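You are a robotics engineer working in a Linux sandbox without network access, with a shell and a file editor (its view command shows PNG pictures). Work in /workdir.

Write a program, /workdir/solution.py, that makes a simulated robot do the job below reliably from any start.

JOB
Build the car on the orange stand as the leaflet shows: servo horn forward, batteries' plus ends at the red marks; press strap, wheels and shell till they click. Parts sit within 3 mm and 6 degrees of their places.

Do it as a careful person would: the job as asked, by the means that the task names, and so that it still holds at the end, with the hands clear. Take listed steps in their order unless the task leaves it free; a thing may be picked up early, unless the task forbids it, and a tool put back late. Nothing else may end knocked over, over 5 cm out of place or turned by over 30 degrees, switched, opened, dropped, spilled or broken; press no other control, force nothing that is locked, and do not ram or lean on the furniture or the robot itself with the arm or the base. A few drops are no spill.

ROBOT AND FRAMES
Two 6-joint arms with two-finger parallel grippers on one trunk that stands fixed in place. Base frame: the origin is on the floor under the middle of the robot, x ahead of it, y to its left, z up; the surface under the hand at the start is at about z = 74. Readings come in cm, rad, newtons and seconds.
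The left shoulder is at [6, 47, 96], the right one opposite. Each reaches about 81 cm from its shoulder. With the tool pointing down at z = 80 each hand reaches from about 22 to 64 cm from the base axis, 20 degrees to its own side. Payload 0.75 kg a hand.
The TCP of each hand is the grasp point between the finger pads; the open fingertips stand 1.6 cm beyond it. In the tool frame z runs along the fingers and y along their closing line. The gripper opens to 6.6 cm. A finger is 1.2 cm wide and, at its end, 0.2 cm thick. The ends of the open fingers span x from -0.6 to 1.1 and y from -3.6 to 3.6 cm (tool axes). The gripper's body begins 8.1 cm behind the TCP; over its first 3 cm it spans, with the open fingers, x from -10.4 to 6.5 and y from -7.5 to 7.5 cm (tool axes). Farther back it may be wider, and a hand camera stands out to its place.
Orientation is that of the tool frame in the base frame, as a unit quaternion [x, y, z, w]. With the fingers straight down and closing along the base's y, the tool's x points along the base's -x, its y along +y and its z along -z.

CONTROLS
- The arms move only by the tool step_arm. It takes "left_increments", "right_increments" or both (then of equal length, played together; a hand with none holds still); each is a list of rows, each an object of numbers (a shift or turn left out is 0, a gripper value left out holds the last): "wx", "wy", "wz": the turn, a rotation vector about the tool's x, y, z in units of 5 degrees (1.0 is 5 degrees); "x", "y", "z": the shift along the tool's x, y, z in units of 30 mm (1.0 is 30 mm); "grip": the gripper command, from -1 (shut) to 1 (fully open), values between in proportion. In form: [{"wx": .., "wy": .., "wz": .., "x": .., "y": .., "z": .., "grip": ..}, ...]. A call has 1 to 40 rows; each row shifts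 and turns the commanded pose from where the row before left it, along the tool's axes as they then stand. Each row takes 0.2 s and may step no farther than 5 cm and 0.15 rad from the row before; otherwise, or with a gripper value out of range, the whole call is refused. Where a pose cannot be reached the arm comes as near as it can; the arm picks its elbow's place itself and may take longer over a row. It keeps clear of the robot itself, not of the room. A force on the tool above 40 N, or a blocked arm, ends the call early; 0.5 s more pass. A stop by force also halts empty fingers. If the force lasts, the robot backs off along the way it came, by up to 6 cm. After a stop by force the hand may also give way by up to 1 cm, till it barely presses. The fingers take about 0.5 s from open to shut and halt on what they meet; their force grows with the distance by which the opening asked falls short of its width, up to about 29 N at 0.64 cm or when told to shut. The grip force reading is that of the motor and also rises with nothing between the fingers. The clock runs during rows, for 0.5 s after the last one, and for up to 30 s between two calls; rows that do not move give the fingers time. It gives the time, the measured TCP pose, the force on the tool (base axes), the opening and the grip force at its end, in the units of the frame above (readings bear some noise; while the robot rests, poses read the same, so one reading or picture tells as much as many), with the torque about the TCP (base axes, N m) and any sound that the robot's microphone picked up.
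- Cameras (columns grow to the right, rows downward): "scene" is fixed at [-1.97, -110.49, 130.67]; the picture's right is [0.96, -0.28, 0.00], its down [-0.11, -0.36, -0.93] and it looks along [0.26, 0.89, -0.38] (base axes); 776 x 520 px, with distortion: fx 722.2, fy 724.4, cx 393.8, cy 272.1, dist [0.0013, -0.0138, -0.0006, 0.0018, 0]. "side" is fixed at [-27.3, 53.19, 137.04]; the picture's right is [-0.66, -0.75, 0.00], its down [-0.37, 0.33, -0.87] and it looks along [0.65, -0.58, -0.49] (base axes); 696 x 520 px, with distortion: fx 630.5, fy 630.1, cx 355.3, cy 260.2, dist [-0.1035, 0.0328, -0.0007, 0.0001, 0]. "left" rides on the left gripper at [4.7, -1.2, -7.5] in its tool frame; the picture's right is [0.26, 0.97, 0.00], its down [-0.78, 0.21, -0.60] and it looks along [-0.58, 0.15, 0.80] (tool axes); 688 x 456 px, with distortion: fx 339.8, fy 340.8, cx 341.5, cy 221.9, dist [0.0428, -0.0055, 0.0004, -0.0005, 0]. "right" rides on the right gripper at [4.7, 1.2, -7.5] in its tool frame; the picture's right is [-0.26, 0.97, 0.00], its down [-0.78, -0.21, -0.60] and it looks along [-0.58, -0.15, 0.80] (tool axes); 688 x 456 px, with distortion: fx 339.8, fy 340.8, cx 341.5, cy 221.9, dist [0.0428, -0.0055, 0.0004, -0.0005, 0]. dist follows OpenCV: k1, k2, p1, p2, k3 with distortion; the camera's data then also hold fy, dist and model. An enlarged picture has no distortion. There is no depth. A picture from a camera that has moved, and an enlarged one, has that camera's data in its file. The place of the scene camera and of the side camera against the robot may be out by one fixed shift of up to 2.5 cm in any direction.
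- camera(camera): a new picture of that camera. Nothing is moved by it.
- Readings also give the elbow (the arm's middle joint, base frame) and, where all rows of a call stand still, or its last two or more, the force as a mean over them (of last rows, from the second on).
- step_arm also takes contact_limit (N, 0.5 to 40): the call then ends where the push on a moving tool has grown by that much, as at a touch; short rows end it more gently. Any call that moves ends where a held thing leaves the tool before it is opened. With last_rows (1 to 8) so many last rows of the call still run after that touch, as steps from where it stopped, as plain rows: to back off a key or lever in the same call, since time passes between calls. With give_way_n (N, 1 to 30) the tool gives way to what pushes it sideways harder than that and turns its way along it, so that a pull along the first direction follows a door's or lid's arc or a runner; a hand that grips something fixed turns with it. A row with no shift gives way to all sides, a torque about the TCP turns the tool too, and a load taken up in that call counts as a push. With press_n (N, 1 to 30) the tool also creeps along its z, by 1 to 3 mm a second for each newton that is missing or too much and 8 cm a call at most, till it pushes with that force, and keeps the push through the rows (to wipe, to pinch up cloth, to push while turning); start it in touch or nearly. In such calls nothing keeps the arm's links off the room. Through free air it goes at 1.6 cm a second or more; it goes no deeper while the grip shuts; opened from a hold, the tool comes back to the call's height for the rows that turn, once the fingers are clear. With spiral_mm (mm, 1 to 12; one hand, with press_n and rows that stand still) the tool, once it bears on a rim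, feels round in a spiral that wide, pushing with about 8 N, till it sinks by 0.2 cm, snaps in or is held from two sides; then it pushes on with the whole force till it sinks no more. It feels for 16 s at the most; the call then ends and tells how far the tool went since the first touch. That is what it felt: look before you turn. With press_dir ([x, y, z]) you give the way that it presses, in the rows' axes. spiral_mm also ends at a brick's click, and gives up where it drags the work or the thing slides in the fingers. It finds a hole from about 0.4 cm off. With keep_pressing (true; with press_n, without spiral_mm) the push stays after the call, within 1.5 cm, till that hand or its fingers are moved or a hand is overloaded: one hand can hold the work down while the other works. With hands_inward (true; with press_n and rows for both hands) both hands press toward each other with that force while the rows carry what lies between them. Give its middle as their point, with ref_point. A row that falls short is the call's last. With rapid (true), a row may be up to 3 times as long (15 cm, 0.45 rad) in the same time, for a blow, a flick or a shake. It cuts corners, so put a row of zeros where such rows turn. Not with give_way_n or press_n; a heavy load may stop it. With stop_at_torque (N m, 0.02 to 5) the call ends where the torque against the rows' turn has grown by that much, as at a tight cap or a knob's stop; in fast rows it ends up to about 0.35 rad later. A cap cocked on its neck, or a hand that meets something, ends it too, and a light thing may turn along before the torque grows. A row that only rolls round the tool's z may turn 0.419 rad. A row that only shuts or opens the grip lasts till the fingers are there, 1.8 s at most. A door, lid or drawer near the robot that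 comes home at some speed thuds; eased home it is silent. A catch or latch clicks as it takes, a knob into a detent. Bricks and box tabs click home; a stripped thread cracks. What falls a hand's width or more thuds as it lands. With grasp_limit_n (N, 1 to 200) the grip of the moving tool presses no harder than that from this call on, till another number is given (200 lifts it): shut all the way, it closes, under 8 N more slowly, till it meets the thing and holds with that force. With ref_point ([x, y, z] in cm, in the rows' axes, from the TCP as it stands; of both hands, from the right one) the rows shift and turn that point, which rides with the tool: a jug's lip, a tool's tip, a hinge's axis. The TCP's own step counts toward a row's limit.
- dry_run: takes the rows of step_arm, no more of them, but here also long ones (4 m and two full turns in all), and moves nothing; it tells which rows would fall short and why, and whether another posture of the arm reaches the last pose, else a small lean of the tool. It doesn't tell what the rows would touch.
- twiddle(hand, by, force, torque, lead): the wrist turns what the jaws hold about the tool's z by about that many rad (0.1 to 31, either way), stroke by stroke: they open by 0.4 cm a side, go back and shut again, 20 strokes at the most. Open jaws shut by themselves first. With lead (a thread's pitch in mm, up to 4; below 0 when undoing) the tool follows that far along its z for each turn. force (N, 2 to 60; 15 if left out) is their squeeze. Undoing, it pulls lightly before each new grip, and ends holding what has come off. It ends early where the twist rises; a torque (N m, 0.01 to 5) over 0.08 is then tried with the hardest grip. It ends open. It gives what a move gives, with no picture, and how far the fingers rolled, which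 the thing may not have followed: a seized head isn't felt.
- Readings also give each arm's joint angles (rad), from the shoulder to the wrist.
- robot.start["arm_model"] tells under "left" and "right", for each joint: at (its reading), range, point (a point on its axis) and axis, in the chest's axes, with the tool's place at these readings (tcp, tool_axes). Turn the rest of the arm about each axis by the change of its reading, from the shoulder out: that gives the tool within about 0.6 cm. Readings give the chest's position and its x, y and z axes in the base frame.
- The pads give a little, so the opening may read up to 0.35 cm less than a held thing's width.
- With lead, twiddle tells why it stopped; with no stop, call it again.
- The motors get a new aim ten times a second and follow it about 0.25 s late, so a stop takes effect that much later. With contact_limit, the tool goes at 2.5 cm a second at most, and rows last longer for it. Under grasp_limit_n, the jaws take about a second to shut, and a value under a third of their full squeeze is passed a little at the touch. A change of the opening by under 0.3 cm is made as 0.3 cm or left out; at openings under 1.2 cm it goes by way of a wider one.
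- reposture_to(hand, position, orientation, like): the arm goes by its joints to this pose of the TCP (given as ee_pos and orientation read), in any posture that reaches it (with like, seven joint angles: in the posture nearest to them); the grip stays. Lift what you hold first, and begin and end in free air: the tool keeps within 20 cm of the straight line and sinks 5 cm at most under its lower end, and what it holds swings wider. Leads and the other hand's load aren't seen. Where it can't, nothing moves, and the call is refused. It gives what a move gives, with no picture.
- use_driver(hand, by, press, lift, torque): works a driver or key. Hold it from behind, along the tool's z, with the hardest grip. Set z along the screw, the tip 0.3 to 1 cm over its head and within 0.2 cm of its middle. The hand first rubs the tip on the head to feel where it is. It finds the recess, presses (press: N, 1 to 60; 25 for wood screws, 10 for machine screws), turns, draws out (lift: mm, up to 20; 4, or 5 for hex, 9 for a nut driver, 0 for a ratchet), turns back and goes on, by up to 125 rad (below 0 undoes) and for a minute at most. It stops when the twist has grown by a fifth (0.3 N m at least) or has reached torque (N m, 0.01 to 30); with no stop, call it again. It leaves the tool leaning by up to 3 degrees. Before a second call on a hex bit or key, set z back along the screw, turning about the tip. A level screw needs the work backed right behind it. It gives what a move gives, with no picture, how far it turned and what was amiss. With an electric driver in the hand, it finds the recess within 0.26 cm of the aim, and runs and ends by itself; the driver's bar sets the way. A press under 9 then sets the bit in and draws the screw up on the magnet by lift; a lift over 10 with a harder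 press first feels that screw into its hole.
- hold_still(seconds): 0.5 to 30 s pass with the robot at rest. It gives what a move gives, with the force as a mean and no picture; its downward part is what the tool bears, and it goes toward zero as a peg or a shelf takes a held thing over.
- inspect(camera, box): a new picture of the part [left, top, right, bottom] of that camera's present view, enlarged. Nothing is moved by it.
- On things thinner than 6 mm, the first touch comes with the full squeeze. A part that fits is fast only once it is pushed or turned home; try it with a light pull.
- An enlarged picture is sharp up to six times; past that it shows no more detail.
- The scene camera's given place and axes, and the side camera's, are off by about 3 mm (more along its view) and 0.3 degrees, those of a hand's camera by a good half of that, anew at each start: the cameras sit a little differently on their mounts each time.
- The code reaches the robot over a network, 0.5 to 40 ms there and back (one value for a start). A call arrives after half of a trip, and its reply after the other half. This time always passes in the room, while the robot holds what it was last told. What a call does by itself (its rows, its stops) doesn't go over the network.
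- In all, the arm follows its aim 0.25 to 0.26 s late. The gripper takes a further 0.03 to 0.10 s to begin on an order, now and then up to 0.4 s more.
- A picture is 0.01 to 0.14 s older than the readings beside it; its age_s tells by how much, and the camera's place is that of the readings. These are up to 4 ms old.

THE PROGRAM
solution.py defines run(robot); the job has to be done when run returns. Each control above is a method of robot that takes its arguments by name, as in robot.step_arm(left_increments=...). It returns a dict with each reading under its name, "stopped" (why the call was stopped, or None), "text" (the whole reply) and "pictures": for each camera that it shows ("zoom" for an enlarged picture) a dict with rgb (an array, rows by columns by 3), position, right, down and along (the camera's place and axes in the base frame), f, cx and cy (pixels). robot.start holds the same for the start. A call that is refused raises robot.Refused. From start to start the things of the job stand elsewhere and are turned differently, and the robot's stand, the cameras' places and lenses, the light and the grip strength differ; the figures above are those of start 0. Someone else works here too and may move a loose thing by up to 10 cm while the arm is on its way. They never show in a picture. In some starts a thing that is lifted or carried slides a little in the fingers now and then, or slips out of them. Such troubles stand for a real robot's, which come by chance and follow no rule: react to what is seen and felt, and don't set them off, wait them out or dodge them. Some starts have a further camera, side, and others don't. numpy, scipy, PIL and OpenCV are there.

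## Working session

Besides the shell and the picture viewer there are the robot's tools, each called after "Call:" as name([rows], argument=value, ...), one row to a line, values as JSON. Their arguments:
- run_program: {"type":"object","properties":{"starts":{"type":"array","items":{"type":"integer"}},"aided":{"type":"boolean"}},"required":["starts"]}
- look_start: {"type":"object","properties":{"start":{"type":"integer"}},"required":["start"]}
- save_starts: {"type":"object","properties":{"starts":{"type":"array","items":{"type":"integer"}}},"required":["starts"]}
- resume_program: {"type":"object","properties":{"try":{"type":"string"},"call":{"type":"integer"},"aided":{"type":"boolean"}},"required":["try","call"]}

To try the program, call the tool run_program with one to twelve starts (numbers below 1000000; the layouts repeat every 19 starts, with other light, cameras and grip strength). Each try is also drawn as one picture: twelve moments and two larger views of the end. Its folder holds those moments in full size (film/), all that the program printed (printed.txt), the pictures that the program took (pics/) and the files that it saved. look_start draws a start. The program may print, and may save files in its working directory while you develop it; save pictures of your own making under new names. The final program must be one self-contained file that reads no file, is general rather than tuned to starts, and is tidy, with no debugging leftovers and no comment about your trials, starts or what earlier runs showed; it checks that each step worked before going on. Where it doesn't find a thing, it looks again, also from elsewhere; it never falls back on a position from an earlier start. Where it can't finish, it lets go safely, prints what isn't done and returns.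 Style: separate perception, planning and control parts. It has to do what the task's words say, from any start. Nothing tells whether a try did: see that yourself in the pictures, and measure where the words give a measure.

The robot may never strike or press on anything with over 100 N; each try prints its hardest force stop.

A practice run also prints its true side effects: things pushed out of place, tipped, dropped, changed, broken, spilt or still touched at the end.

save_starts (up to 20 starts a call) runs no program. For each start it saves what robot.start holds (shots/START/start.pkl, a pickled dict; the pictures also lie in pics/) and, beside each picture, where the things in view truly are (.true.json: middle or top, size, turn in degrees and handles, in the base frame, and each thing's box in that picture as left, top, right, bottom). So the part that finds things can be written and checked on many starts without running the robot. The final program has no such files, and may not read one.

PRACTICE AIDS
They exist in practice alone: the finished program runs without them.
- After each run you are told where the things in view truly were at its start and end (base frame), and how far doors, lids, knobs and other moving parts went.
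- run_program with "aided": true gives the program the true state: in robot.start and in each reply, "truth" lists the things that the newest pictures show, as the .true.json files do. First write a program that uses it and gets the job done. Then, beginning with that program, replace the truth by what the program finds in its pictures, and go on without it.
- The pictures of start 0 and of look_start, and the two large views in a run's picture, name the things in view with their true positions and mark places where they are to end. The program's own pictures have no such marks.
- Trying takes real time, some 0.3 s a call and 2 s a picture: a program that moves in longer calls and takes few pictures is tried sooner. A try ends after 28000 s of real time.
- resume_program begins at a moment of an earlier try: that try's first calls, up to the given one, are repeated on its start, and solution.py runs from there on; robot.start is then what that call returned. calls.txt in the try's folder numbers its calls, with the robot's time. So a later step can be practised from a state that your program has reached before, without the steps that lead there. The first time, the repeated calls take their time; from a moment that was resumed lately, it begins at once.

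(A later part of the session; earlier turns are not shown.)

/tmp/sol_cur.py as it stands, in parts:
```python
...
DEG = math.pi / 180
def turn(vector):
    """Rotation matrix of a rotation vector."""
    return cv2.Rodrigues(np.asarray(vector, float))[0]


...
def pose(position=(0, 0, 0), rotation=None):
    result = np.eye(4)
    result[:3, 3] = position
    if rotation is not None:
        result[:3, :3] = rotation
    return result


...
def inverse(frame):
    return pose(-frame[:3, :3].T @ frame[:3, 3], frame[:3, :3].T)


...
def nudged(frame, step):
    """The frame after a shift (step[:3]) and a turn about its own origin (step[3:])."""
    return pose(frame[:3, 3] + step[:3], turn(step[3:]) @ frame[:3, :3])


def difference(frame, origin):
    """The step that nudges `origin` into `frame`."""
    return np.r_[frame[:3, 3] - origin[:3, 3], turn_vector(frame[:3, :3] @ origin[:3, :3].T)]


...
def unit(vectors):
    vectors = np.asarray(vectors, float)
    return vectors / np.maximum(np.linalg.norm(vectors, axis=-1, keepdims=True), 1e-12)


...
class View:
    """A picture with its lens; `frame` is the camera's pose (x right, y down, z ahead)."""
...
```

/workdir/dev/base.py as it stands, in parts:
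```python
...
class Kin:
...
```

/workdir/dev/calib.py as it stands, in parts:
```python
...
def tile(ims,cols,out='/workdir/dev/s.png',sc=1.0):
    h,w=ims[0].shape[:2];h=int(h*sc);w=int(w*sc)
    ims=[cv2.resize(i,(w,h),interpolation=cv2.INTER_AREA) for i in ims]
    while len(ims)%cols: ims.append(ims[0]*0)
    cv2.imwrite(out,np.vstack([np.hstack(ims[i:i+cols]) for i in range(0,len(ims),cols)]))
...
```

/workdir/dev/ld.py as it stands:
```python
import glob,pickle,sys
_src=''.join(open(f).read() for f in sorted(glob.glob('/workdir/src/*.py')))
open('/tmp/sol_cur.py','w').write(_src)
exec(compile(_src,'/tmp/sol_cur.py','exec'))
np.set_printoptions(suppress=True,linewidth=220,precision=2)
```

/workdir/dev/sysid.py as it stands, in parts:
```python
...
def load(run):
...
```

View /workdir/dev/s.png

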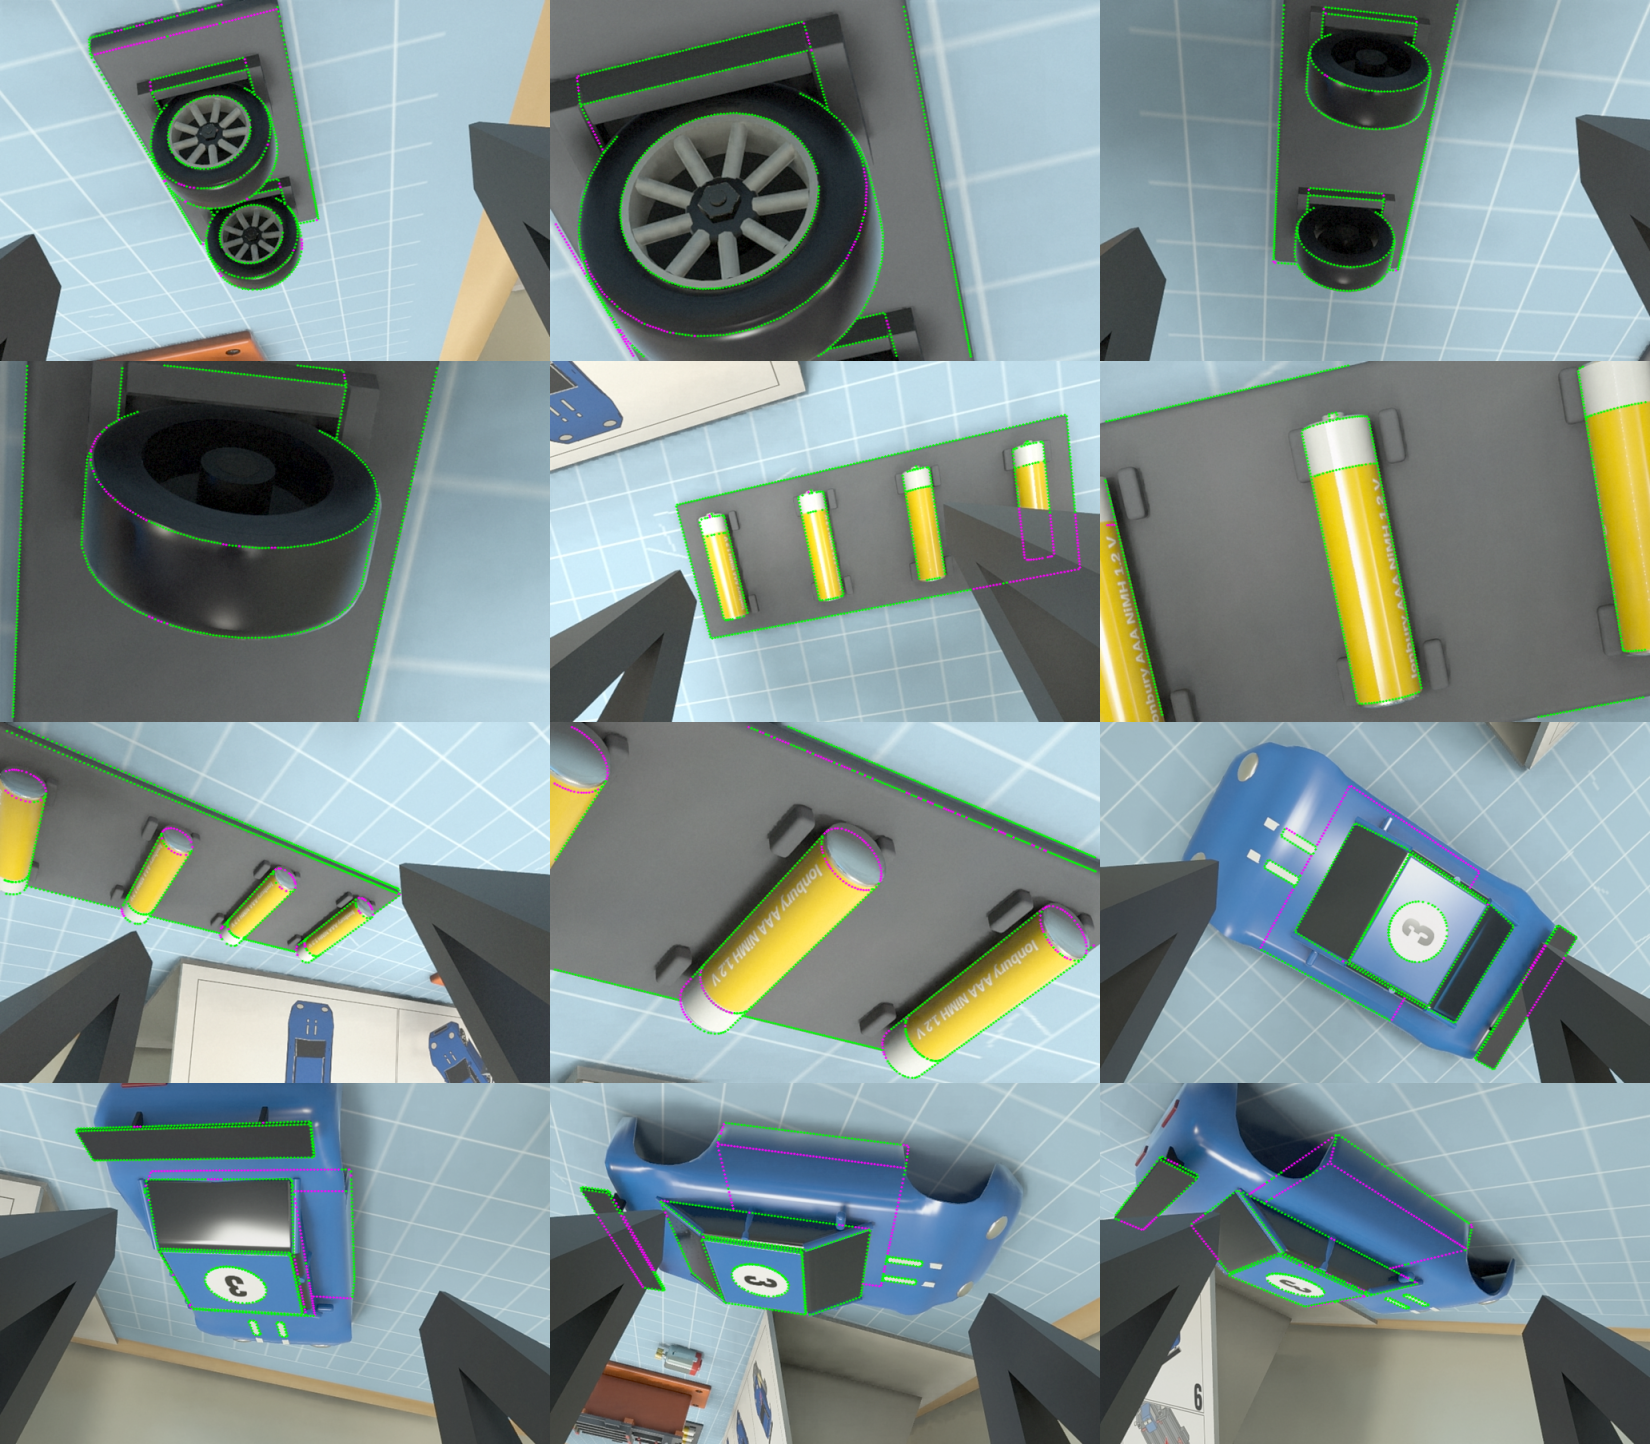

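```bash
cd /workdir/dev; python - <<'E'
from ld import *
R=pickle.load(open('/workdir/runs/005_start3/shots.pkl','rb'))
print(type(R)); 
k=list(R)[0] if isinstance(R,dict) else 0
print(R[k].keys() if isinstance(R[k],dict) else [type(x) for x in R[k]])
S=pickle.load(open('survey3.pkl','rb'))
print(S['top'].keys())
st=pickle.load(open('/workdir/shots/3/start.pkl','rb'))
print(st.keys()); print(st['arm_model']['right'])
E
cat ../solution.py | head -60; cat sysid2.py; ls ../runs/005_start3/pics | tail -22
```

```text
<class 'list'>
dict_keys(['tag', 'side', 'p', 'R', 'q', 'pic', 'zs'])
dict_keys(['tag', 'side', 'p', 'R', 'q', 'pic', 'zs', 'frame'])
dict_keys(['stopped', 'text', 't', 'left_ee_pos', 'left_orientation', 'left_force', 'left_wrist_torque', 'left_grip_width', 'left_gripper_force', 'left_joint angles', 'left_elbow', 'right_ee_pos', 'right_orientation', 'right_force', 'right_wrist_torque', 'right_grip_width', 'right_gripper_force', 'right_joint angles', 'right_elbow', 'chest position', 'chest axes', 'pictures', 'arm_model'])
{'at': [1.04126, 0.15027, 0.0, 1.29277, 0.00035, 1.70763, 1.04022], 'range': [[-3.05433, 3.05433], [-1.81514, 1.22173], [0.0, 0.0], [0.03491, 3.10669], [-3.05433, 3.05433], [-1.8326, 2.19911], [-3.05433, 3.05433]], 'point': [[6.0, -47.0, -4.81], [6.0, -47.0, 0.0], [6.0, -47.0, 0.0], [11.24, -38.04, 28.77], [21.26, -20.92, 31.32], [26.27, -12.36, 32.59], [26.22, -12.44, 22.12]], 'axis': [[0.0, 0.0, 1.0], [-0.863, 0.5051, 0.0], [0.0, 0.0, 0.0], [-0.863, 0.5051, 0.0], [0.501, 0.856, 0.1274], [-0.8631, 0.5051, 0.0003], [-0.0049, -0.0077, -1.0]], 'slides': [False, False, False, False, False, False, False], 'tcp': [26.18, -12.52, 12.62], 'tool_axes': [[-1.0, -0.0003, 0.0041], [-0.0003, 1.0, -0.0077], [-0.0041, -0.0077, -1.0]]}
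import sys; sys.path.insert(0,'/workdir/dev')
from base import *
np.set_printoptions(suppress=True,linewidth=200,precision=1)
def run(robot):
    R=Arm(robot,'right')
    repost(R,[38,-22,88],ori(0,10))
    def test(tag,rows,n=12):
        F=[];P=[]
        for i in range(n):
            r=robot.step_arm(right_increments=rows+[{'x':0.0}]*2);F.append(r['right_mean force']);P.append(r['right_ee_pos'])
        F=np.array(F);P=np.array(P)*10
        print(tag,'dF',np.diff(F,axis=0).std(0),'dP mm',np.round(np.diff(P,axis=0).std(0),2).tolist(),F[:,1])
    for s in (0.02,0.05,0.1,0.2,0.5,1.0):
        for n in (1,16):
            test('step %.2f mm x%d'%(s,n),[{'y':s/30},{'y':-s/30}]*n)
    for s in (0.02,0.05,0.1):
        test('ramp %.2f mm x18'%s,[{'y':s/30}]*18+[{'y':-s/30}]*18)
    for s in (0.01,0.03,0.1):
        test('roll %.2f deg x1'%s,[{'wz':s/5},{'wz':-s/5}])
    test('grip',[{'grip':0.5},{'grip':0.8}])
import sys; sys.path.insert(0,'/workdir/dev')
from sysid import *
for run in ['runs/007_start1','runs/007_start2']:
    raw=pickle.load(open(run+'/log.pkl','rb'))
    for k,(side,qc,q,T,t,qr) in enumerate(load(run)):
        K=Kin(raw[k][1]);J=K.fk(np.radians(qc[0]),True)[2]
        dq=np.diff(q,axis=0)[:39];e=(q-qc)[1:40];dc=np.diff(qc,axis=0)[:39]
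        res=np.zeros_like(e);co=[]
        for j in range(6):
            A=np.c_[np.ones(39),np.clip(dq[:,j]/0.15,-1,1)]
            if j==1:
                m=np.abs(dq[:,j])>0.2
            else: m=np.ones(39,bool)
            c=np.linalg.lstsq(A[m],e[m,j],rcond=None)[0];co.append(c);res[:,j]=np.where(m,e[:,j]-A@c,0)
        print(side,'centre',np.array(co)[:,0],'half',-np.array(co)[:,1],'res',res.std(0))
        C=np.radians(res)@J.T
        print('  cart mm',C[:,:3].std(0)*10,'deg',np.degrees(C[:,3:].std(0)))
        print(np.corrcoef(res.T)[[2,3]], 'autocorr',[round(np.corrcoef(res[1:,j],res[:-1,j])[0,1],2) for j in range(6)])
        if k==1 and run[-1]=='1':
            for i in range(39,90): print(i,(q-qc)[i],q[i]-q[i-1],T[i],t[i])
226_zoom.json
226_zoom.png
232_left.json
232_left.png
233_zoom.json
233_zoom.png
239_scene.json
239_scene.png
240_zoom.json
240_zoom.png
241_zoom.json
241_zoom.png
242_zoom.json
242_zoom.png
244_zoom.json
244_zoom.png
245_zoom.json
245_zoom.png
247_zoom.json
247_zoom.png
248_right.json
248_right.png
```

```bash
cd /workdir/dev; cat ../runs/008_start3/printed.txt | head -30; cat > em.py <<'E'
from ld import *
from base import Kin
from scipy.optimize import least_squares
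S=pickle.load(open('survey3.pkl','rb'))
st=pickle.load(open('/workdir/shots/3/start.pkl','rb'))
J6=[0,1,3,4,5,6]
for side in ['right','left']:
    K=Kin(st['arm_model'][side],st['chest position'])
    O=[s for s in S.values() if s['side']==side]
    def frames(q):
        R=np.eye(3);t=np.zeros(3);A=[];P=[]
        for i in range(6):
            A.append(R@K.ax[i]);P.append(R@K.pt[i]+t)
            Ri=turn(K.ax[i]*(q[i]-K.at[i]));t=R@(K.pt[i]-Ri@K.pt[i])+t;R=R@Ri
        return np.array(A),np.array(P),pose(R@K.tcp+t,R@K.R0)
    def torques(q):
        A,P,T=frames(q);m=[(P[2]*.5+P[1]*.5,1.0,2),(P[2]*.5+P[4]*.5,0.8,3),(P[4]*.6+T[:3,3]*.4,1.0,6)]
        return np.array([sum(w*np.cross(c-P[j],-Z)@A[j] for c,w,n in m if j<n) for j in range(6)])/50
    def pred(x,s,mode):
        q=np.array(s['q'])[J6] if len(s['q'])==7 else np.array(s['q'])
        tau=torques(q)
        qt=q+x[:6]+x[6:12]*tau*('f' in mode)+x[24:30]*(q-qm)*('g' in mode)+(x[30:36]*np.sin(q)+x[36:42]*np.cos(q))*('s' in mode)
        M=pose(s['p'],s['R']);mount=inverse(M)@View(s['pic']).stated
        T=frames(qt)[2]@inverse(frames(q)[2])@M
        B=pose(K.pt[1])@pose(x[12:15],turn(x[15:18]))@pose(-K.pt[1])
        return B@T@mount@pose(x[18:21],turn(x[21:24]))
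    qm=np.mean([np.array(s['q'])[J6] for s in O],0)
    sig=np.r_[[3*DEG]*6,[2*DEG]*6,2,2,.2,[.3*DEG]*3,[.2]*3,[.2*DEG]*3,[.01]*6,[.01]*12]
    w=np.r_[[1/.03]*3,[1/(.1*DEG)]*3]
    for mode in ['','f','fg','fs']:
        def fit(O): return least_squares(lambda x:np.r_[np.concatenate([difference(s['frame'],pred(x,s,mode))*w for s in O]),x/sig],np.zeros(42),x_scale=sig).x
        x=fit(O);E=np.array([difference(s['frame'],pred(x,s,mode)) for s in O])
        print(side,mode,len(O),'rms mm',E[:,:3].std(0)*10,'deg',E[:,3:].std(0)/DEG)
        print('  off',x[:6]/DEG,'flex',x[6:12]/DEG,'base',x[12:15],x[15:18]/DEG,'mount',x[18:21],x[21:24]/DEG,'gain',x[24:30]*100,x[30:]/DEG)
    for s,e in zip(O,E): print(s['tag'],e[:3]*10,e[3:]/DEG,np.array(s['q'])[J6]/DEG)
E
python em.py
```

```text
step 0.02 mm x1 dF [0.2 0.3 0.2] dP mm [0.06, 0.15, 0.14] [ 1.4  0.5  0.3  0.1 -0.3 -0.5 -0.5 -0.8 -0.8 -0.9 -1.2 -1.1]
step 0.02 mm x16 dF [0.1 0.1 0.1] dP mm [0.06, 0.07, 0.15] [-1.3 -1.4 -1.2 -1.1 -0.9 -0.8 -0.7 -0.6 -0.5 -0.3 -0.4 -0.3]
step 0.05 mm x1 dF [1.2 0.8 0.6] dP mm [0.03, 0.08, 0.07] [ 2.9  2.5  1.8  2.   0.1 -0.8 -0.6 -0.9 -0.5  0.6 -0.6 -0.3]
step 0.05 mm x16 dF [3.6 3.2 1.8] dP mm [0.2, 0.21, 0.25] [ 2.  -0.6  4.  -1.3 -0.3 -4.5 -0.5  0.5  3.1 -0.4 -1.2 -2.4]
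step 0.10 mm x1 dF [2.2 1.7 0.7] dP mm [0.07, 0.06, 0.07] [-0.4 -0.6  0.2  3.2 -0.2  0.8  0.1 -0.7 -0.8 -0.4  2.3  2.2]
step 0.10 mm x16 dF [2.1 1.7 1.5] dP mm [0.11, 0.09, 0.1] [-0.2 -0.4  2.7 -0.3 -0.1  2.3  1.1 -0.3  1.   0.1 -0.1  1.3]
step 0.20 mm x1 dF [1.9 1.9 1. ] dP mm [0.07, 0.06, 0.06] [-0.8 -0.8 -0.2  1.2 -1.2 -3.5 -0.1  2.5  2.6 -0.2 -1.  -0.6]
step 0.20 mm x16 dF [3.4 3.4 1.2] dP mm [0.16, 0.17, 0.14] [-3.5  2.5  2.9 -0.3  4.2 -0.6 -1.   2.7  2.1  0.5  1.2 -3. ]
step 0.50 mm x1 dF [2.1 1.5 1.1] dP mm [0.08, 0.04, 0.03] [-2.7  0.4 -1.6 -1.1 -0.6  1.1 -0.6  0.7 -0.7 -1.1 -0.8 -0. ]
step 0.50 mm x16 dF [2.4 1.7 1.3] dP mm [0.12, 0.08, 0.13] [ 2.5 -0.4  1.8 -0.6 -0.7 -0.4  1.2 -0.3  0.  -0.5 -1.9  0.5]
step 1.00 mm x1 dF [2.3 1.8 1.4] dP mm [0.09, 0.08, 0.08] [-0.8  3.   2.4  1.9 -0.6 -1.6  0.9  0.2  1.4  0.1 -1.5 -0.3]
step 1.00 mm x16 dF [1.7 2.  1.7] dP mm [0.12, 0.09, 0.12] [-0.4 -0.2 -0.2  2.2 -0.3  2.4  3.7  2.4  2.7 -0.2  3.1  1.9]
ramp 0.02 mm x18 dF [0.4 0.2 0.2] dP mm [0.08, 0.07, 0.09] [ 1.1  0.3  0.1 -0.1 -0.1 -0.1 -0.1 -0.1 -0.1 -0.1 -0.1 -0.1]
ramp 0.05 mm x18 dF [1.6 1.4 1.4] dP mm [0.22, 0.16, 0.17] [4.  3.3 0.3 0.6 3.2 2.2 1.  2.5 2.7 1.7 2.5 2.7]
ramp 0.10 mm x18 dF [2.  1.4 1.1] dP mm [0.18, 0.15, 0.15] [ 2.5  2.4  1.2  3.3  2.4  3.1  2.5 -0.5  1.4  1.5  2.3  1.9]
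roll 0.01 deg x1 dF [1.5 1.4 1.1] dP mm [0.1, 0.15, 0.08] [ 2.1  2.5  2.1  3.1  3.3  3.2  1.1  1.   0.5 -2.8 -1.7  0.3]
roll 0.03 deg x1 dF [1.1 1.  1.2] dP mm [0.06, 0.06, 0.06] [-0.1  0.9 -1.3 -1.9 -0.1 -0.2 -0.   0.1  0.5  0.2 -1.2 -1.7]
roll 0.10 deg x1 dF [3.  2.4 0.8] dP mm [0.09, 0.06, 0.07] [-1.3  3.6  3.2 -0.1  0.1 -2.5 -0.2  2.4 -0.8 -1.   0.   0.3]
grip dF [2.  1.4 0.7] dP mm [0.33, 0.36, 0.12] [ 1.1  0.8 -0.6 -0.7 -0.2 -0.8  1.6 -0.2 -0.7  1.1  1.6 -1.3]
right  12 rms mm [0.32 0.21 0.33] deg [0.06 0.08 0.08]
  off [ 0.69 -0.01  0.49 -1.88  0.46  0.13] flex [ 0. -0.  0. -0.  0.  0.] base [ 0.76  1.14 -0.12] [-0.17 -0.42  0.01] mount [ 0.16 -0.08 -0.15] [ 0.16 -0.15 -0.12] gain [0. 0. 0. 0. 0. 0.] [0. 0. 0. 0. 0. 0. 0. 0. 0. 0. 0. 0.]
right f 12 rms mm [0.31 0.24 0.28] deg [0.05 0.08 0.07]
  off [ 0.68  0.2   0.37 -1.87  0.45  0.13] flex [-0.   -0.13  0.11 -0.72 -0.24 -0.  ] base [ 0.75  1.13 -0.08] [-0.2  -0.4   0.01] mount [ 0.16 -0.09 -0.14] [ 0.16 -0.15 -0.12] gain [0. 0. 0. 0. 0. 0.] [0. 0. 0. 0. 0. 0. 0. 0. 0. 0. 0. 0.]
right fg 12 rms mm [0.28 0.2  0.26] deg [0.06 0.07 0.07]
  off [ 0.67 -0.02  0.68 -1.9   0.46  0.13] flex [ 0.   -0.11 -0.12 -0.48 -0.53 -0.  ] base [ 0.8   1.19 -0.12] [-0.2  -0.38  0.01] mount [ 0.16 -0.09 -0.13] [ 0.16 -0.15 -0.13] gain [ 0.33 -0.12 -0.26 -0.05 -0.23  0.01] [0. 0. 0. 0. 0. 0. 0. 0. 0. 0. 0. 0.]
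right fs 12 rms mm [0.29 0.2  0.26] deg [0.05 0.07 0.07]
  off [ 0.65  0.06  0.69 -1.85  0.39  0.14] flex [ 0.   -0.11 -0.12 -0.63 -0.48 -0.  ] base [ 0.8   1.19 -0.12] [-0.2  -0.38  0.01] mount [ 0.16 -0.09 -0.13] [ 0.15 -0.15 -0.12] gain [-0.  0. -0.  0.  0.  0.] [ 0.16 -0.07  0.07 -0.06 -0.05  0.01 -0.13 -0.06  0.14 -0.09  0.15  0.01]
top [-0.37  0.11 -0.1 ] [-0.09 -0.15 -0.12] [  58.21   21.77   97.17  -27.5    50.99 -106.4 ]
front [-0.    0.14  0.38] [ 0.01  0.07 -0.02] [ 62.8   22.69  98.89 -22.8   51.68  75.8 ]
front2 [-0.01  0.01  0.37] [-0.07  0.07  0.01] [ 73.51  24.58 110.01 -55.29  48.13 112.87]
rside [ 0.   -0.22  0.08] [ 0.11 -0.04  0.02] [ 37.13  17.88 106.23  22.    46.12 -66.98]
rside2 [-0.51 -0.38 -0.23] [ 0.06 -0.1  -0.19] [  22.12   22.52  122.38   76.89   45.09 -130.98]
back [-0.21  0.2  -0.11] [-0.08 -0.08 -0.05] [  45.21   35.41   69.33    0.     75.92 -134.59]
bat_top [ 0.55  0.04 -0.28] [0.01 0.07 0.02] [  32.89   14.38  123.99  -34.21   24.18 -117.8 ]
bat_side [-0.27 -0.04 -0.09] [-0.04 -0.1   0.01] [  15.99   12.09  138.31   78.72   14.38 -103.88]
wh_top [ 0.12 -0.03 -0.03] [-0.04 -0.02 -0.03] [ 54.72   2.58 143.3  -48.59  27.5  -82.62]
wh_side [0.32 0.22 0.01] [ 0.02 -0.02  0.07] [   7.1    11.29  145.47   65.49   38.79 -141.58]
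wh_front [ 0.27 -0.31  0.4 ] [-0.    0.02 -0.  ] [ 72.19   6.42 149.89 -73.4   34.78 138.48]
wh_in [ 0.1   0.27 -0.44] [-0.03 -0.06 -0.01] [ 50.71  14.73 121.58 -10.89  49.39 127.88]
left  16 rms mm [0.33 0.26 0.25] deg [0.04 0.08 0.05]
  off [-0.73  0.31  0.13  2.46 -0.32  2.27] flex [ 0. -0. -0. -0.  0.  0.] base [ 0.47  1.28 -0.05] [-0.24 -0.41  0.01] mount [-0.03 -0.12  0.09] [-0.13 -0.14 -0.11] gain [0. 0. 0. 0. 0. 0.] [0. 0. 0. 0. 0. 0. 0. 0. 0. 0. 0. 0.]
left f 16 rms mm [0.34 0.19 0.24] deg [0.04 0.08 0.04]
  off [-0.72  0.26  0.05  2.46 -0.36  2.26] flex [-0.   -0.03  0.28 -0.57 -0.56  0.  ] base [ 0.5   1.25 -0.06] [-0.21 -0.38  0.01] mount [-0.03 -0.11  0.07] [-0.14 -0.14 -0.11] gain [0. 0. 0. 0. 0. 0.] [0. 0. 0. 0. 0. 0. 0. 0. 0. 0. 0. 0.]
left fg 16 rms mm [0.32 0.14 0.25] deg [0.04 0.07 0.03]
  off [-0.73  0.16  0.29  2.47 -0.36  2.25] flex [-0.    0.09 -0.3  -0.96 -0.46  0.  ] base [ 0.46  1.28 -0.06] [-0.18 -0.36  0.01] mount [-0.03 -0.09  0.05] [-0.13 -0.14 -0.11] gain [-0.21 -0.49 -0.32 -0.   -0.17 -0.01] [0. 0. 0. 0. 0. 0. 0. 0. 0. 0. 0. 0.]
left fs 16 rms mm [0.3  0.13 0.25] deg [0.04 0.08 0.03]
  off [-0.68  0.26  0.31  2.48 -0.37  2.25] flex [ 0.    0.08 -0.34 -0.38 -0.67  0.  ] base [ 0.46  1.28 -0.06] [-0.17 -0.34  0.01] mount [-0.03 -0.08  0.05] [-0.12 -0.14 -0.11] gain [-0. -0.  0.  0.  0. -0.] [-0.12 -0.31  0.08  0.1  -0.09  0.03  0.06  0.03  0.2  -0.04  0.07  0.02]
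lside [0.79 0.31 0.12] [-0.06  0.19 -0.05] [ 52.83  41.2   69.33  18.91  51.51 -46.41]
lside2 [ 0.15 -0.01  0.37] [0.04 0.03 0.06] [  46.52   37.13   94.19   72.99   32.37 -102.9 ]
motor_top [-0.04 -0.   -0.23] [-0.02 -0.02  0.02] [ 49.22  40.28  80.39   7.39  35.7  164.21]
motor_a [-0.34  0.08 -0.48] [-0.01 -0.08 -0.01] [ 63.71  42.8   81.88 -35.92  42.97  77.69]
motor_b [-0.28  0.14  0.59] [ 0.1  -0.08  0.02] [ 40.79  40.11  86.52  36.61  39.59 -75.17]
servo_top [-0.14 -0.02  0.  ] [-0.   -0.07 -0.01] [ 57.01  30.71  98.32   4.01  26.59 173.38]
servo_a [-0.07 -0.2   0.  ] [ 0.02  0.03 -0.01] [ 73.51  36.5   94.31 -41.02  42.97  92.59]
servo_b [-0.49 -0.15 -0.23] [-0.06 -0.11  0.02] [ 48.59  30.08 106.4   45.21  27.9  -79.53]
strap_top [ 0.05  0.05 -0.05] [-0.01 -0.   -0.04] [ 47.9    7.68 138.83  30.48  10.43 139.  ]
strap_a [ 0.27  0.08 -0.02] [-0.   -0.    0.01] [ 75.11  11.8  136.88 -59.07  32.03 116.48]
strap_b [-0.18 -0.22 -0.15] [-0.02 -0.05  0.01] [  31.91   11.97  141.52   70.42   26.7  -122.73]
strap_c [-0.04 -0.08  0.16] [0.   0.02 0.02] [  57.58    1.32  160.77 -167.7    27.1   174.29]
shell_top [ 0.28 -0.01 -0.04] [-0.03  0.05 -0.02] [ 23.61  21.08 102.9   23.61  38.27 127.02]
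shell_a [-0.28  0.11 -0.25] [-0.07 -0.12  0.04] [ 44.81  15.41 123.87 -47.9   22.57  76.49]
shell_b [0.31 0.06 0.06] [-0.03  0.04 -0.01] [  10.08   26.59  104.11   39.08   51.11 -105.48]
shell_c [-0.01 -0.13  0.14] [ 0.05  0.06 -0.07] [  17.07   17.82  138.6   123.99   27.1  -151.89]
```

```bash
cd /workdir/dev; python - <<'E'
from calib import *
ims=[cv2.imread('/workdir/runs/005_start3/pics/%s.png'%n) for n in ['244_zoom','245_zoom','247_zoom','248_right','240_zoom','241_zoom']]
ims=[(255*(i/255.)**(1/1.6)).astype(np.uint8) for i in ims]
ims=[cv2.resize(i,(688,456)) for i in ims]
tile(ims,2)
E
tail -12 ../runs/005_start3/calls.txt | cut -c1-200
```

```text
206 240.2 s reposture_to
207 241.4 s step_arm
208 241.4 s camera
209 241.4 s inspect
210 241.4 s inspect
211 241.4 s inspect
212 244.5 s step_arm
213 244.5 s inspect
214 244.6 s inspect
215 245.7 s step_arm
216 245.7 s inspect
217 245.7 s camera
```

View /workdir/dev/s.png

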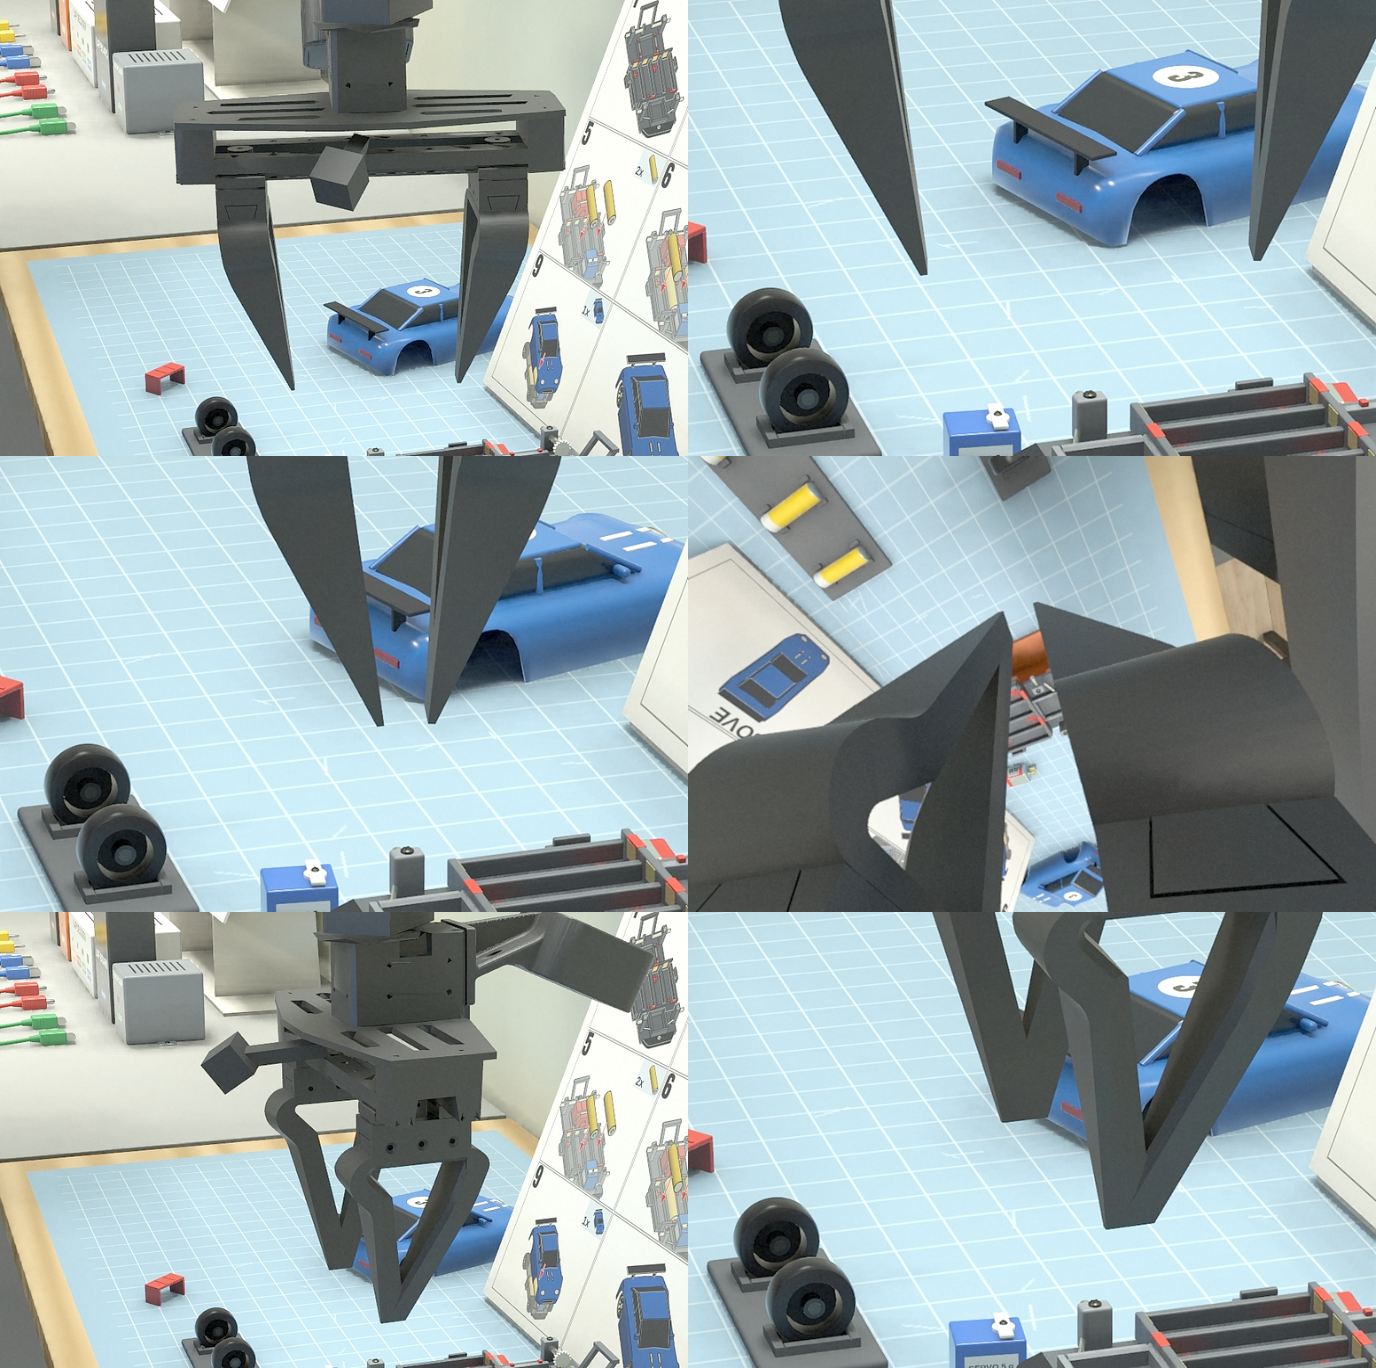

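```bash
cd /workdir; cat > src/30_kinematics.py <<'E'
# ======================================================================================
# Planning: the arm's geometry, and where it truly is for given readings
# ======================================================================================

def about_y(angle):
    c, s = math.cos(angle), math.sin(angle)
    return np.array([[c, 0, s], [0, 1, 0], [-s, 0, c]])


def about_z(angle):
    c, s = math.cos(angle), math.sin(angle)
    return np.array([[c, -s, 0], [s, c, 0], [0, 0, 1]])


class Linkage:
    """Waist, shoulder, elbow and a roll-pitch-roll wrist."""
    JOINTS = [0, 1, 3, 4, 5, 6]

    def __init__(self, model, chest):
        points, axes = np.array(model["point"]), np.array(model["axis"])
        upper, fore, hand = points[3] - points[1], points[5] - points[3], model["tcp"] - points[5]
        self.root = chest @ pose(points[1])
        self.lengths = np.linalg.norm([upper, fore, hand], axis=1)
        self.crook = math.atan2(upper @ unit(fore * (1, 1, 0)), upper[2]) - model["at"][1]
        self.signs = np.sign([axes[0] @ Z, 1, 1, axes[4] @ fore, 1, axes[6] @ hand])
        self.limits = np.array(model["range"])[self.JOINTS]

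    def tool(self, joints):
        upper, fore, hand = self.lengths
        waist = about_z(joints[0])
        forearm = waist @ about_y(joints[1] + joints[2])
        rotation = forearm @ about_z(joints[3]) @ about_y(joints[4]) @ about_z(joints[5])
        elbow = upper * waist @ about_y(joints[1] + self.crook)[:, 2]
        return self.root @ pose(elbow + fore * forearm[:, 2] + hand * rotation[:, 2], rotation)

    def joints(self, frame):
        """The joint angles for a tool pose, with the elbow up and the wrist unflipped; None beyond reach."""
        upper, fore, hand = self.lengths
        local = inverse(self.root) @ frame
        wrist = local[:3, 3] - hand * local[:3, 2]
        cosine = (wrist @ wrist - upper ** 2 - fore ** 2) / (2 * upper * fore)
        if abs(cosine) >= 1:
            return None
        bend, waist = math.acos(cosine), math.atan2(wrist[1], wrist[0])
        slope = (math.atan2(math.hypot(wrist[0], wrist[1]), wrist[2])
                 - math.atan2(fore * math.sin(bend), upper + fore * cosine))
        rest = about_y(-slope - bend) @ about_z(-waist) @ local[:3, :3]
        return np.array([waist, slope - self.crook, bend + self.crook, math.atan2(rest[1, 2], rest[0, 2]),
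                         math.acos(np.clip(rest[2, 2], -1, 1)), math.atan2(rest[2, 1], -rest[2, 0])])

    def loads(self, joints):
        """How heavily the arm's weight bears on each joint, as a share of the most that it can."""
        upper, fore = math.sin(joints[1] + self.crook), math.sin(joints[1] + joints[2])
        forearm = about_y(joints[1] + joints[2])
        wrist = forearm @ about_z(joints[3])
        lever = np.cross(Z, wrist @ about_y(joints[4])[:, 2])
        return np.array([0, 0.55 * upper + 0.37 * fore + 0.08 * lever[1], 0.82 * fore + 0.18 * lever[1],
                         lever @ forearm[:, 2], lever @ wrist[:, 1], 0])


class Calibration:
    """Joint zeros, sag, the stand's place and the camera's seat, fitted to what the grid shows."""
    SPREADS = np.r_[[2.5 * DEG] * 6, [0.4 * DEG] * 6, 1.5, 1.5, 0.3, [0.5 * DEG] * 3, [0.2] * 3, [0.2 * DEG] * 3]
    NOISE = np.r_[[0.04] * 3, [0.1 * DEG] * 3]

    def __init__(self, linkage, mount):
        self.linkage = linkage
        self.stated_mount = self.mount = mount
        self.values = np.zeros(len(self.SPREADS))
        self.covariance = np.diag(self.SPREADS ** 2)
        self.sightings = []

    def ends(self, values):
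        root = self.linkage.root
        stand = root @ nudged(np.eye(4), values[12:18]) @ inverse(root)
        return stand, nudged(self.stated_mount, values[18:24])

    def camera(self, joints, values=None):
        values = self.values if values is None else values
        stand, seat = self.ends(values)
        return stand @ self.linkage.tool(joints + values[:6] + values[6:12] * self.linkage.loads(joints)) @ seat

    def tool(self, joints):
        return self.camera(joints) @ inverse(self.mount)

    def joints(self, frame):
        """The joint readings at which the tool truly has this pose; None beyond reach."""
        stand, seat = self.ends(self.values)
        true = self.linkage.joints(inverse(stand) @ frame @ self.mount @ inverse(seat))
        if true is None:
            return None
        joints = true - self.values[:6]
        return joints - self.values[6:12] * self.linkage.loads(joints)

    def jacobian(self, joints):
        here = self.camera(joints)
        return np.array([difference(self.camera(joints, self.values + step), here)
                         for step in 1e-4 * np.eye(len(self.values))]).T / 1e-4

    def expected(self, joints, seen):
        """Where the camera should be, given how it is seen to be turned and how high it is."""
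        here, jacobian = self.camera(joints), self.jacobian(joints)
        spread = jacobian @ self.covariance @ jacobian.T + np.diag(self.NOISE ** 2)
        gain = np.linalg.solve(spread[2:, 2:], spread[2:, :2]).T
        return here[:2, 3] + gain @ difference(seen, here)[2:]

    def learn(self, joints, seen):
        """Takes in a camera pose. The newest one counts most, so the model is truest where the arm is."""
        for _ in range(1 if len(self.sightings) > 3 else 3):
            jacobian = self.jacobian(joints)
            newest = jacobian / self.NOISE[:, None], (difference(seen, self.camera(joints)) + jacobian @ self.values) / self.NOISE
            rows = np.vstack([np.diag(1 / self.SPREADS), 4 * newest[0]] + [s[0] for s in self.sightings])
            sides = np.concatenate([0 * self.SPREADS, 4 * newest[1]] + [s[1] for s in self.sightings])
            self.covariance = np.linalg.inv(rows.T @ rows)
            self.values = self.covariance @ rows.T @ sides
        self.sightings.append(newest)


E
cd dev; cat > t4.py <<'E'
from ld import *
S=pickle.load(open('survey3.pkl','rb'))
st=pickle.load(open('/workdir/shots/3/start.pkl','rb'))
import time
for side in ['right','left']:
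    L=Linkage(st['arm_model'][side],pose(st['chest position'],np.array(st['chest axes']).T))
    print(L.lengths,L.crook,L.signs)
    O=[s for s in S.values() if s['side']==side]
    M=pose(st[side+'_ee_pos'],Rotation.from_quat(st[side+'_orientation']).as_matrix())
    v=View(st['pictures'][side]);mount=inverse(M)@v.stated
    print(mount, st['pictures'][side]['position'],st['pictures'][side]['right'])
    C=Calibration(L,mount)
    for s in O:
        q=L.joints(pose(s['p'],s['R']))
        t=time.time()
        e=difference(s['frame'],C.camera(q));e2=s['frame'][:2,3]-C.expected(q,s['frame'])
        C.learn(q,s['frame'])
        print(s['tag'],(q-np.array(s['q'])[L.JOINTS]*L.signs)/DEG,e[:3]*10,e[3:]/DEG,e2*10,difference(s['frame'],C.camera(q))[:3]*10,np.abs(C.joints(C.tool(q))-q).max()/DEG,round(time.time()-t,3))
E
python t4.py
```

```text
[30.59 30.   19.97] 0.19597924983388873 [1. 1. 1. 1. 1. 1.]
[[-0.25 -0.78 -0.58  4.6 ]
 [ 0.97 -0.2  -0.15  1.18]
 [ 0.   -0.6   0.8  -7.56]
 [ 0.    0.    0.    1.  ]] [ 21.59 -11.28 116.19] [ 0.25  0.97 -0.01]
top [-0.06  0.01  0.06 -0.07 -0.04  0.13] [ 6.66 10.09  1.95] [-1.85 -1.62  1.31] [ 3.52 10.84] [ 0.  0. -0.] 1.2737091762877714e-06 0.015
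front [ 0.   -0.01  0.02 -0.   -0.04  0.09] [-3.4   4.17 -1.47] [-0.1   0.37 -0.06] [0.27 4.  ] [ 0.    0.   -0.01] 1.0230987925059071e-05 0.014
front2 [-0.01  0.06  0.04 -0.25 -0.02  0.23] [ 0.03 -1.18  0.17] [0.18 0.2  0.28] [ 0.33 -0.64] [ 0. -0. -0.] 8.502128918165627e-05 0.014
rside [-0.08  0.08 -0.    0.06 -0.05 -0.03] [-0.32 -0.3  -0.35] [ 0.22 -0.02  0.  ] [-0.15 -0.26] [-0.01 -0.01  0.  ] 4.266400288758441e-05 0.014
rside2 [ 0.    0.04 -0.01  0.04  0.06 -0.02] [-0.26  0.41  0.19] [ 0.07  0.27 -0.12] [0.13 0.38] [0.   0.01 0.  ] 1.8558033695200043e-05 0.007
back [ 0.01 -0.03 -0.01 -0.08 -0.05  0.16] [0.38 0.84 0.94] [-0.08 -0.01  0.05] [0.14 0.44] [0.   0.02 0.02] 1.6303930713514463e-05 0.008
bat_top [-0.04  0.05 -0.01  0.15  0.04 -0.07] [ 2.02 -0.53  0.03] [ 0.1   0.07 -0.05] [ 2.04 -0.55] [ 0.09  0.02 -0.03] 0.0004292059279368129 0.007
bat_side [ 0.03 -0.02 -0.07 -0.58  0.03  0.58] [-0.14  0.6  -0.43] [ 0.08 -0.28  0.03] [-0.17  0.48] [ 0.04  0.02 -0.08] 6.638515645418359e-05 0.008
wh_top [-0.02 -0.    0.1  -0.09 -0.04  0.1 ] [ 0.34 -0.18  0.04] [-0.12  0.09 -0.08] [ 0.34 -0.18] [ 0.07  0.01 -0.03] 0.000218072329753411 0.008
wh_side [-0.04  0.09  0.06  0.2   0.07 -0.09] [0.18 0.27 0.49] [-0.01  0.12  0.1 ] [0.17 0.26] [0.04 0.06 0.05] 0.0002840361751727385 0.007
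wh_front [-0.08  0.05  0.01 -0.07  0.01  0.03] [ 0.17 -0.57 -0.04] [ 0.01 -0.08  0.02] [ 0.15 -0.56] [ 0.05 -0.03  0.04] 1.977866049524278e-05 0.007
wh_in [-0.01 -0.   -0.01 -0.1   0.11  0.18] [ 0.07  0.13 -0.52] [-0.   -0.06  0.01] [0.1  0.17] [ 0.03 -0.   -0.14] 0.00015037350543173027 0.008
[30.58 30.   19.98] 0.19597633385640534 [-1.  1.  1. -1.  1. -1.]
[[ 0.26 -0.78 -0.58  4.75]
 [ 0.97  0.21  0.15 -1.27]
 [ 0.   -0.6   0.8  -7.55]
 [ 0.    0.    0.    1.  ]] [ 29.43   8.12 107.85] [-0.26  0.97  0.01]
lside [ 0.07 -0.03 -0.04 -0.1   0.04  0.03] [ 4.77 12.05 -0.03] [-1.79  2.72  3.71] [ 2.3 11.2] [-0.  0. -0.] 8.011451669651511e-07 0.015
lside2 [-0.02 -0.08  0.05 -0.07 -0.02 -0.09] [-0.19 -0.45  0.53] [ 0.05  0.34 -0.33] [-0.49 -0.56] [-0.   -0.01  0.01] 0.00011915679645390736 0.015
motor_top [-0.01  0.05  0.04 -0.    0.03 -0.01] [ 0.16 -0.74  0.39] [ 0.31 -0.22  0.09] [-0.02 -0.38] [ 0.   -0.01 -0.01] 0.00012286328274672127 0.015
motor_a [-0.01 -0.02  0.07  0.08  0.12 -0.06] [ 0.13 -0.11 -1.04] [-0.07 -0.32  0.08] [-0.3  -0.99] [ 0.01 -0.02 -0.06] 0.00022040176120288412 0.014
motor_b [-0.05 -0.03 -0.08  0.01  0.   -0.04] [-0.67  0.43  0.57] [ 0.14 -0.15  0.  ] [-0.9   0.51] [-0.05  0.04  0.07] 0.0002472771495117496 0.008
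servo_top [-0.03 -0.06  0.03  0.27  0.03 -0.36] [ 0.24 -0.11 -0.53] [ 0.01  0.01 -0.08] [ 0.26 -0.33] [ 0.02 -0.01 -0.03] 2.6903309392563635e-05 0.007
servo_a [-0.04  0.06 -0.11  0.04  0.07 -0.12] [0.3  0.23 0.09] [0.01 0.03 0.05] [0.29 0.26] [ 0.03 -0.   -0.  ] 0.00016704145554567577 0.008
servo_b [ 0.06 -0.02  0.04 -0.02  0.07 -0.04] [-0.48 -0.38 -0.25] [-0.09 -0.07  0.02] [-0.46 -0.39] [-0.06 -0.07 -0.04] 0.00011373875233544247 0.007
strap_top [-0.04  0.08 -0.02  0.5  -0.   -0.53] [ 1.4  -0.05  0.99] [-0.02  0.12 -0.04] [1.15 0.11] [ 0.03 -0.01  0.02] 5.9231609855224645e-05 0.007
strap_a [-0.    0.04  0.02  0.07 -0.02 -0.23] [ 0.49  0.01 -0.09] [ 0.05 -0.02  0.  ] [ 0.49 -0.01] [ 0.07 -0.02 -0.  ] 0.0004292599952735928 0.007
strap_b [ 0.1   0.02  0.09 -0.26  0.06  0.21] [-0.31 -0.44 -0.09] [ 0.01  0.07 -0.05] [-0.26 -0.45] [ 0.   -0.1  -0.01] 0.0006801108426275942 0.007
strap_c [-0.07  0.03  0.1  -0.09  0.16 -0.09] [-0.28  0.35  0.28] [0.09 0.05 0.02] [-0.22  0.33] [-0.01 -0.01  0.03] 0.0001399109210890043 0.007
shell_top [-0.02  0.06 -0.02  0.05  0.06 -0.1 ] [ 0.21 -0.72  0.01] [-0.02  0.03 -0.02] [ 0.21 -0.71] [ 0.04 -0.07 -0.02] 0.0003865045817559635 0.007
shell_a [ 0.09  0.02  0.05  0.01 -0.06  0.04] [-0.55 -0.33 -0.11] [-0.02 -0.16  0.15] [-0.61 -0.34] [-0.1  -0.06 -0.07] 0.0007919323943351512 0.007
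shell_b [-0.    0.03  0.05 -0.17 -0.09  0.19] [ 0.61 -0.04  0.14] [ 0.04  0.18 -0.1 ] [ 0.61 -0.04] [ 0.05 -0.02  0.06] 0.0002611433699348437 0.007
shell_c [0.11 0.02 0.04 0.06 0.17 0.11] [-0.41 -0.18  0.22] [0.23 0.09 0.1 ] [-0.38 -0.26] [-0.01 -0.1   0.11] 0.0006932876677029561 0.007
```

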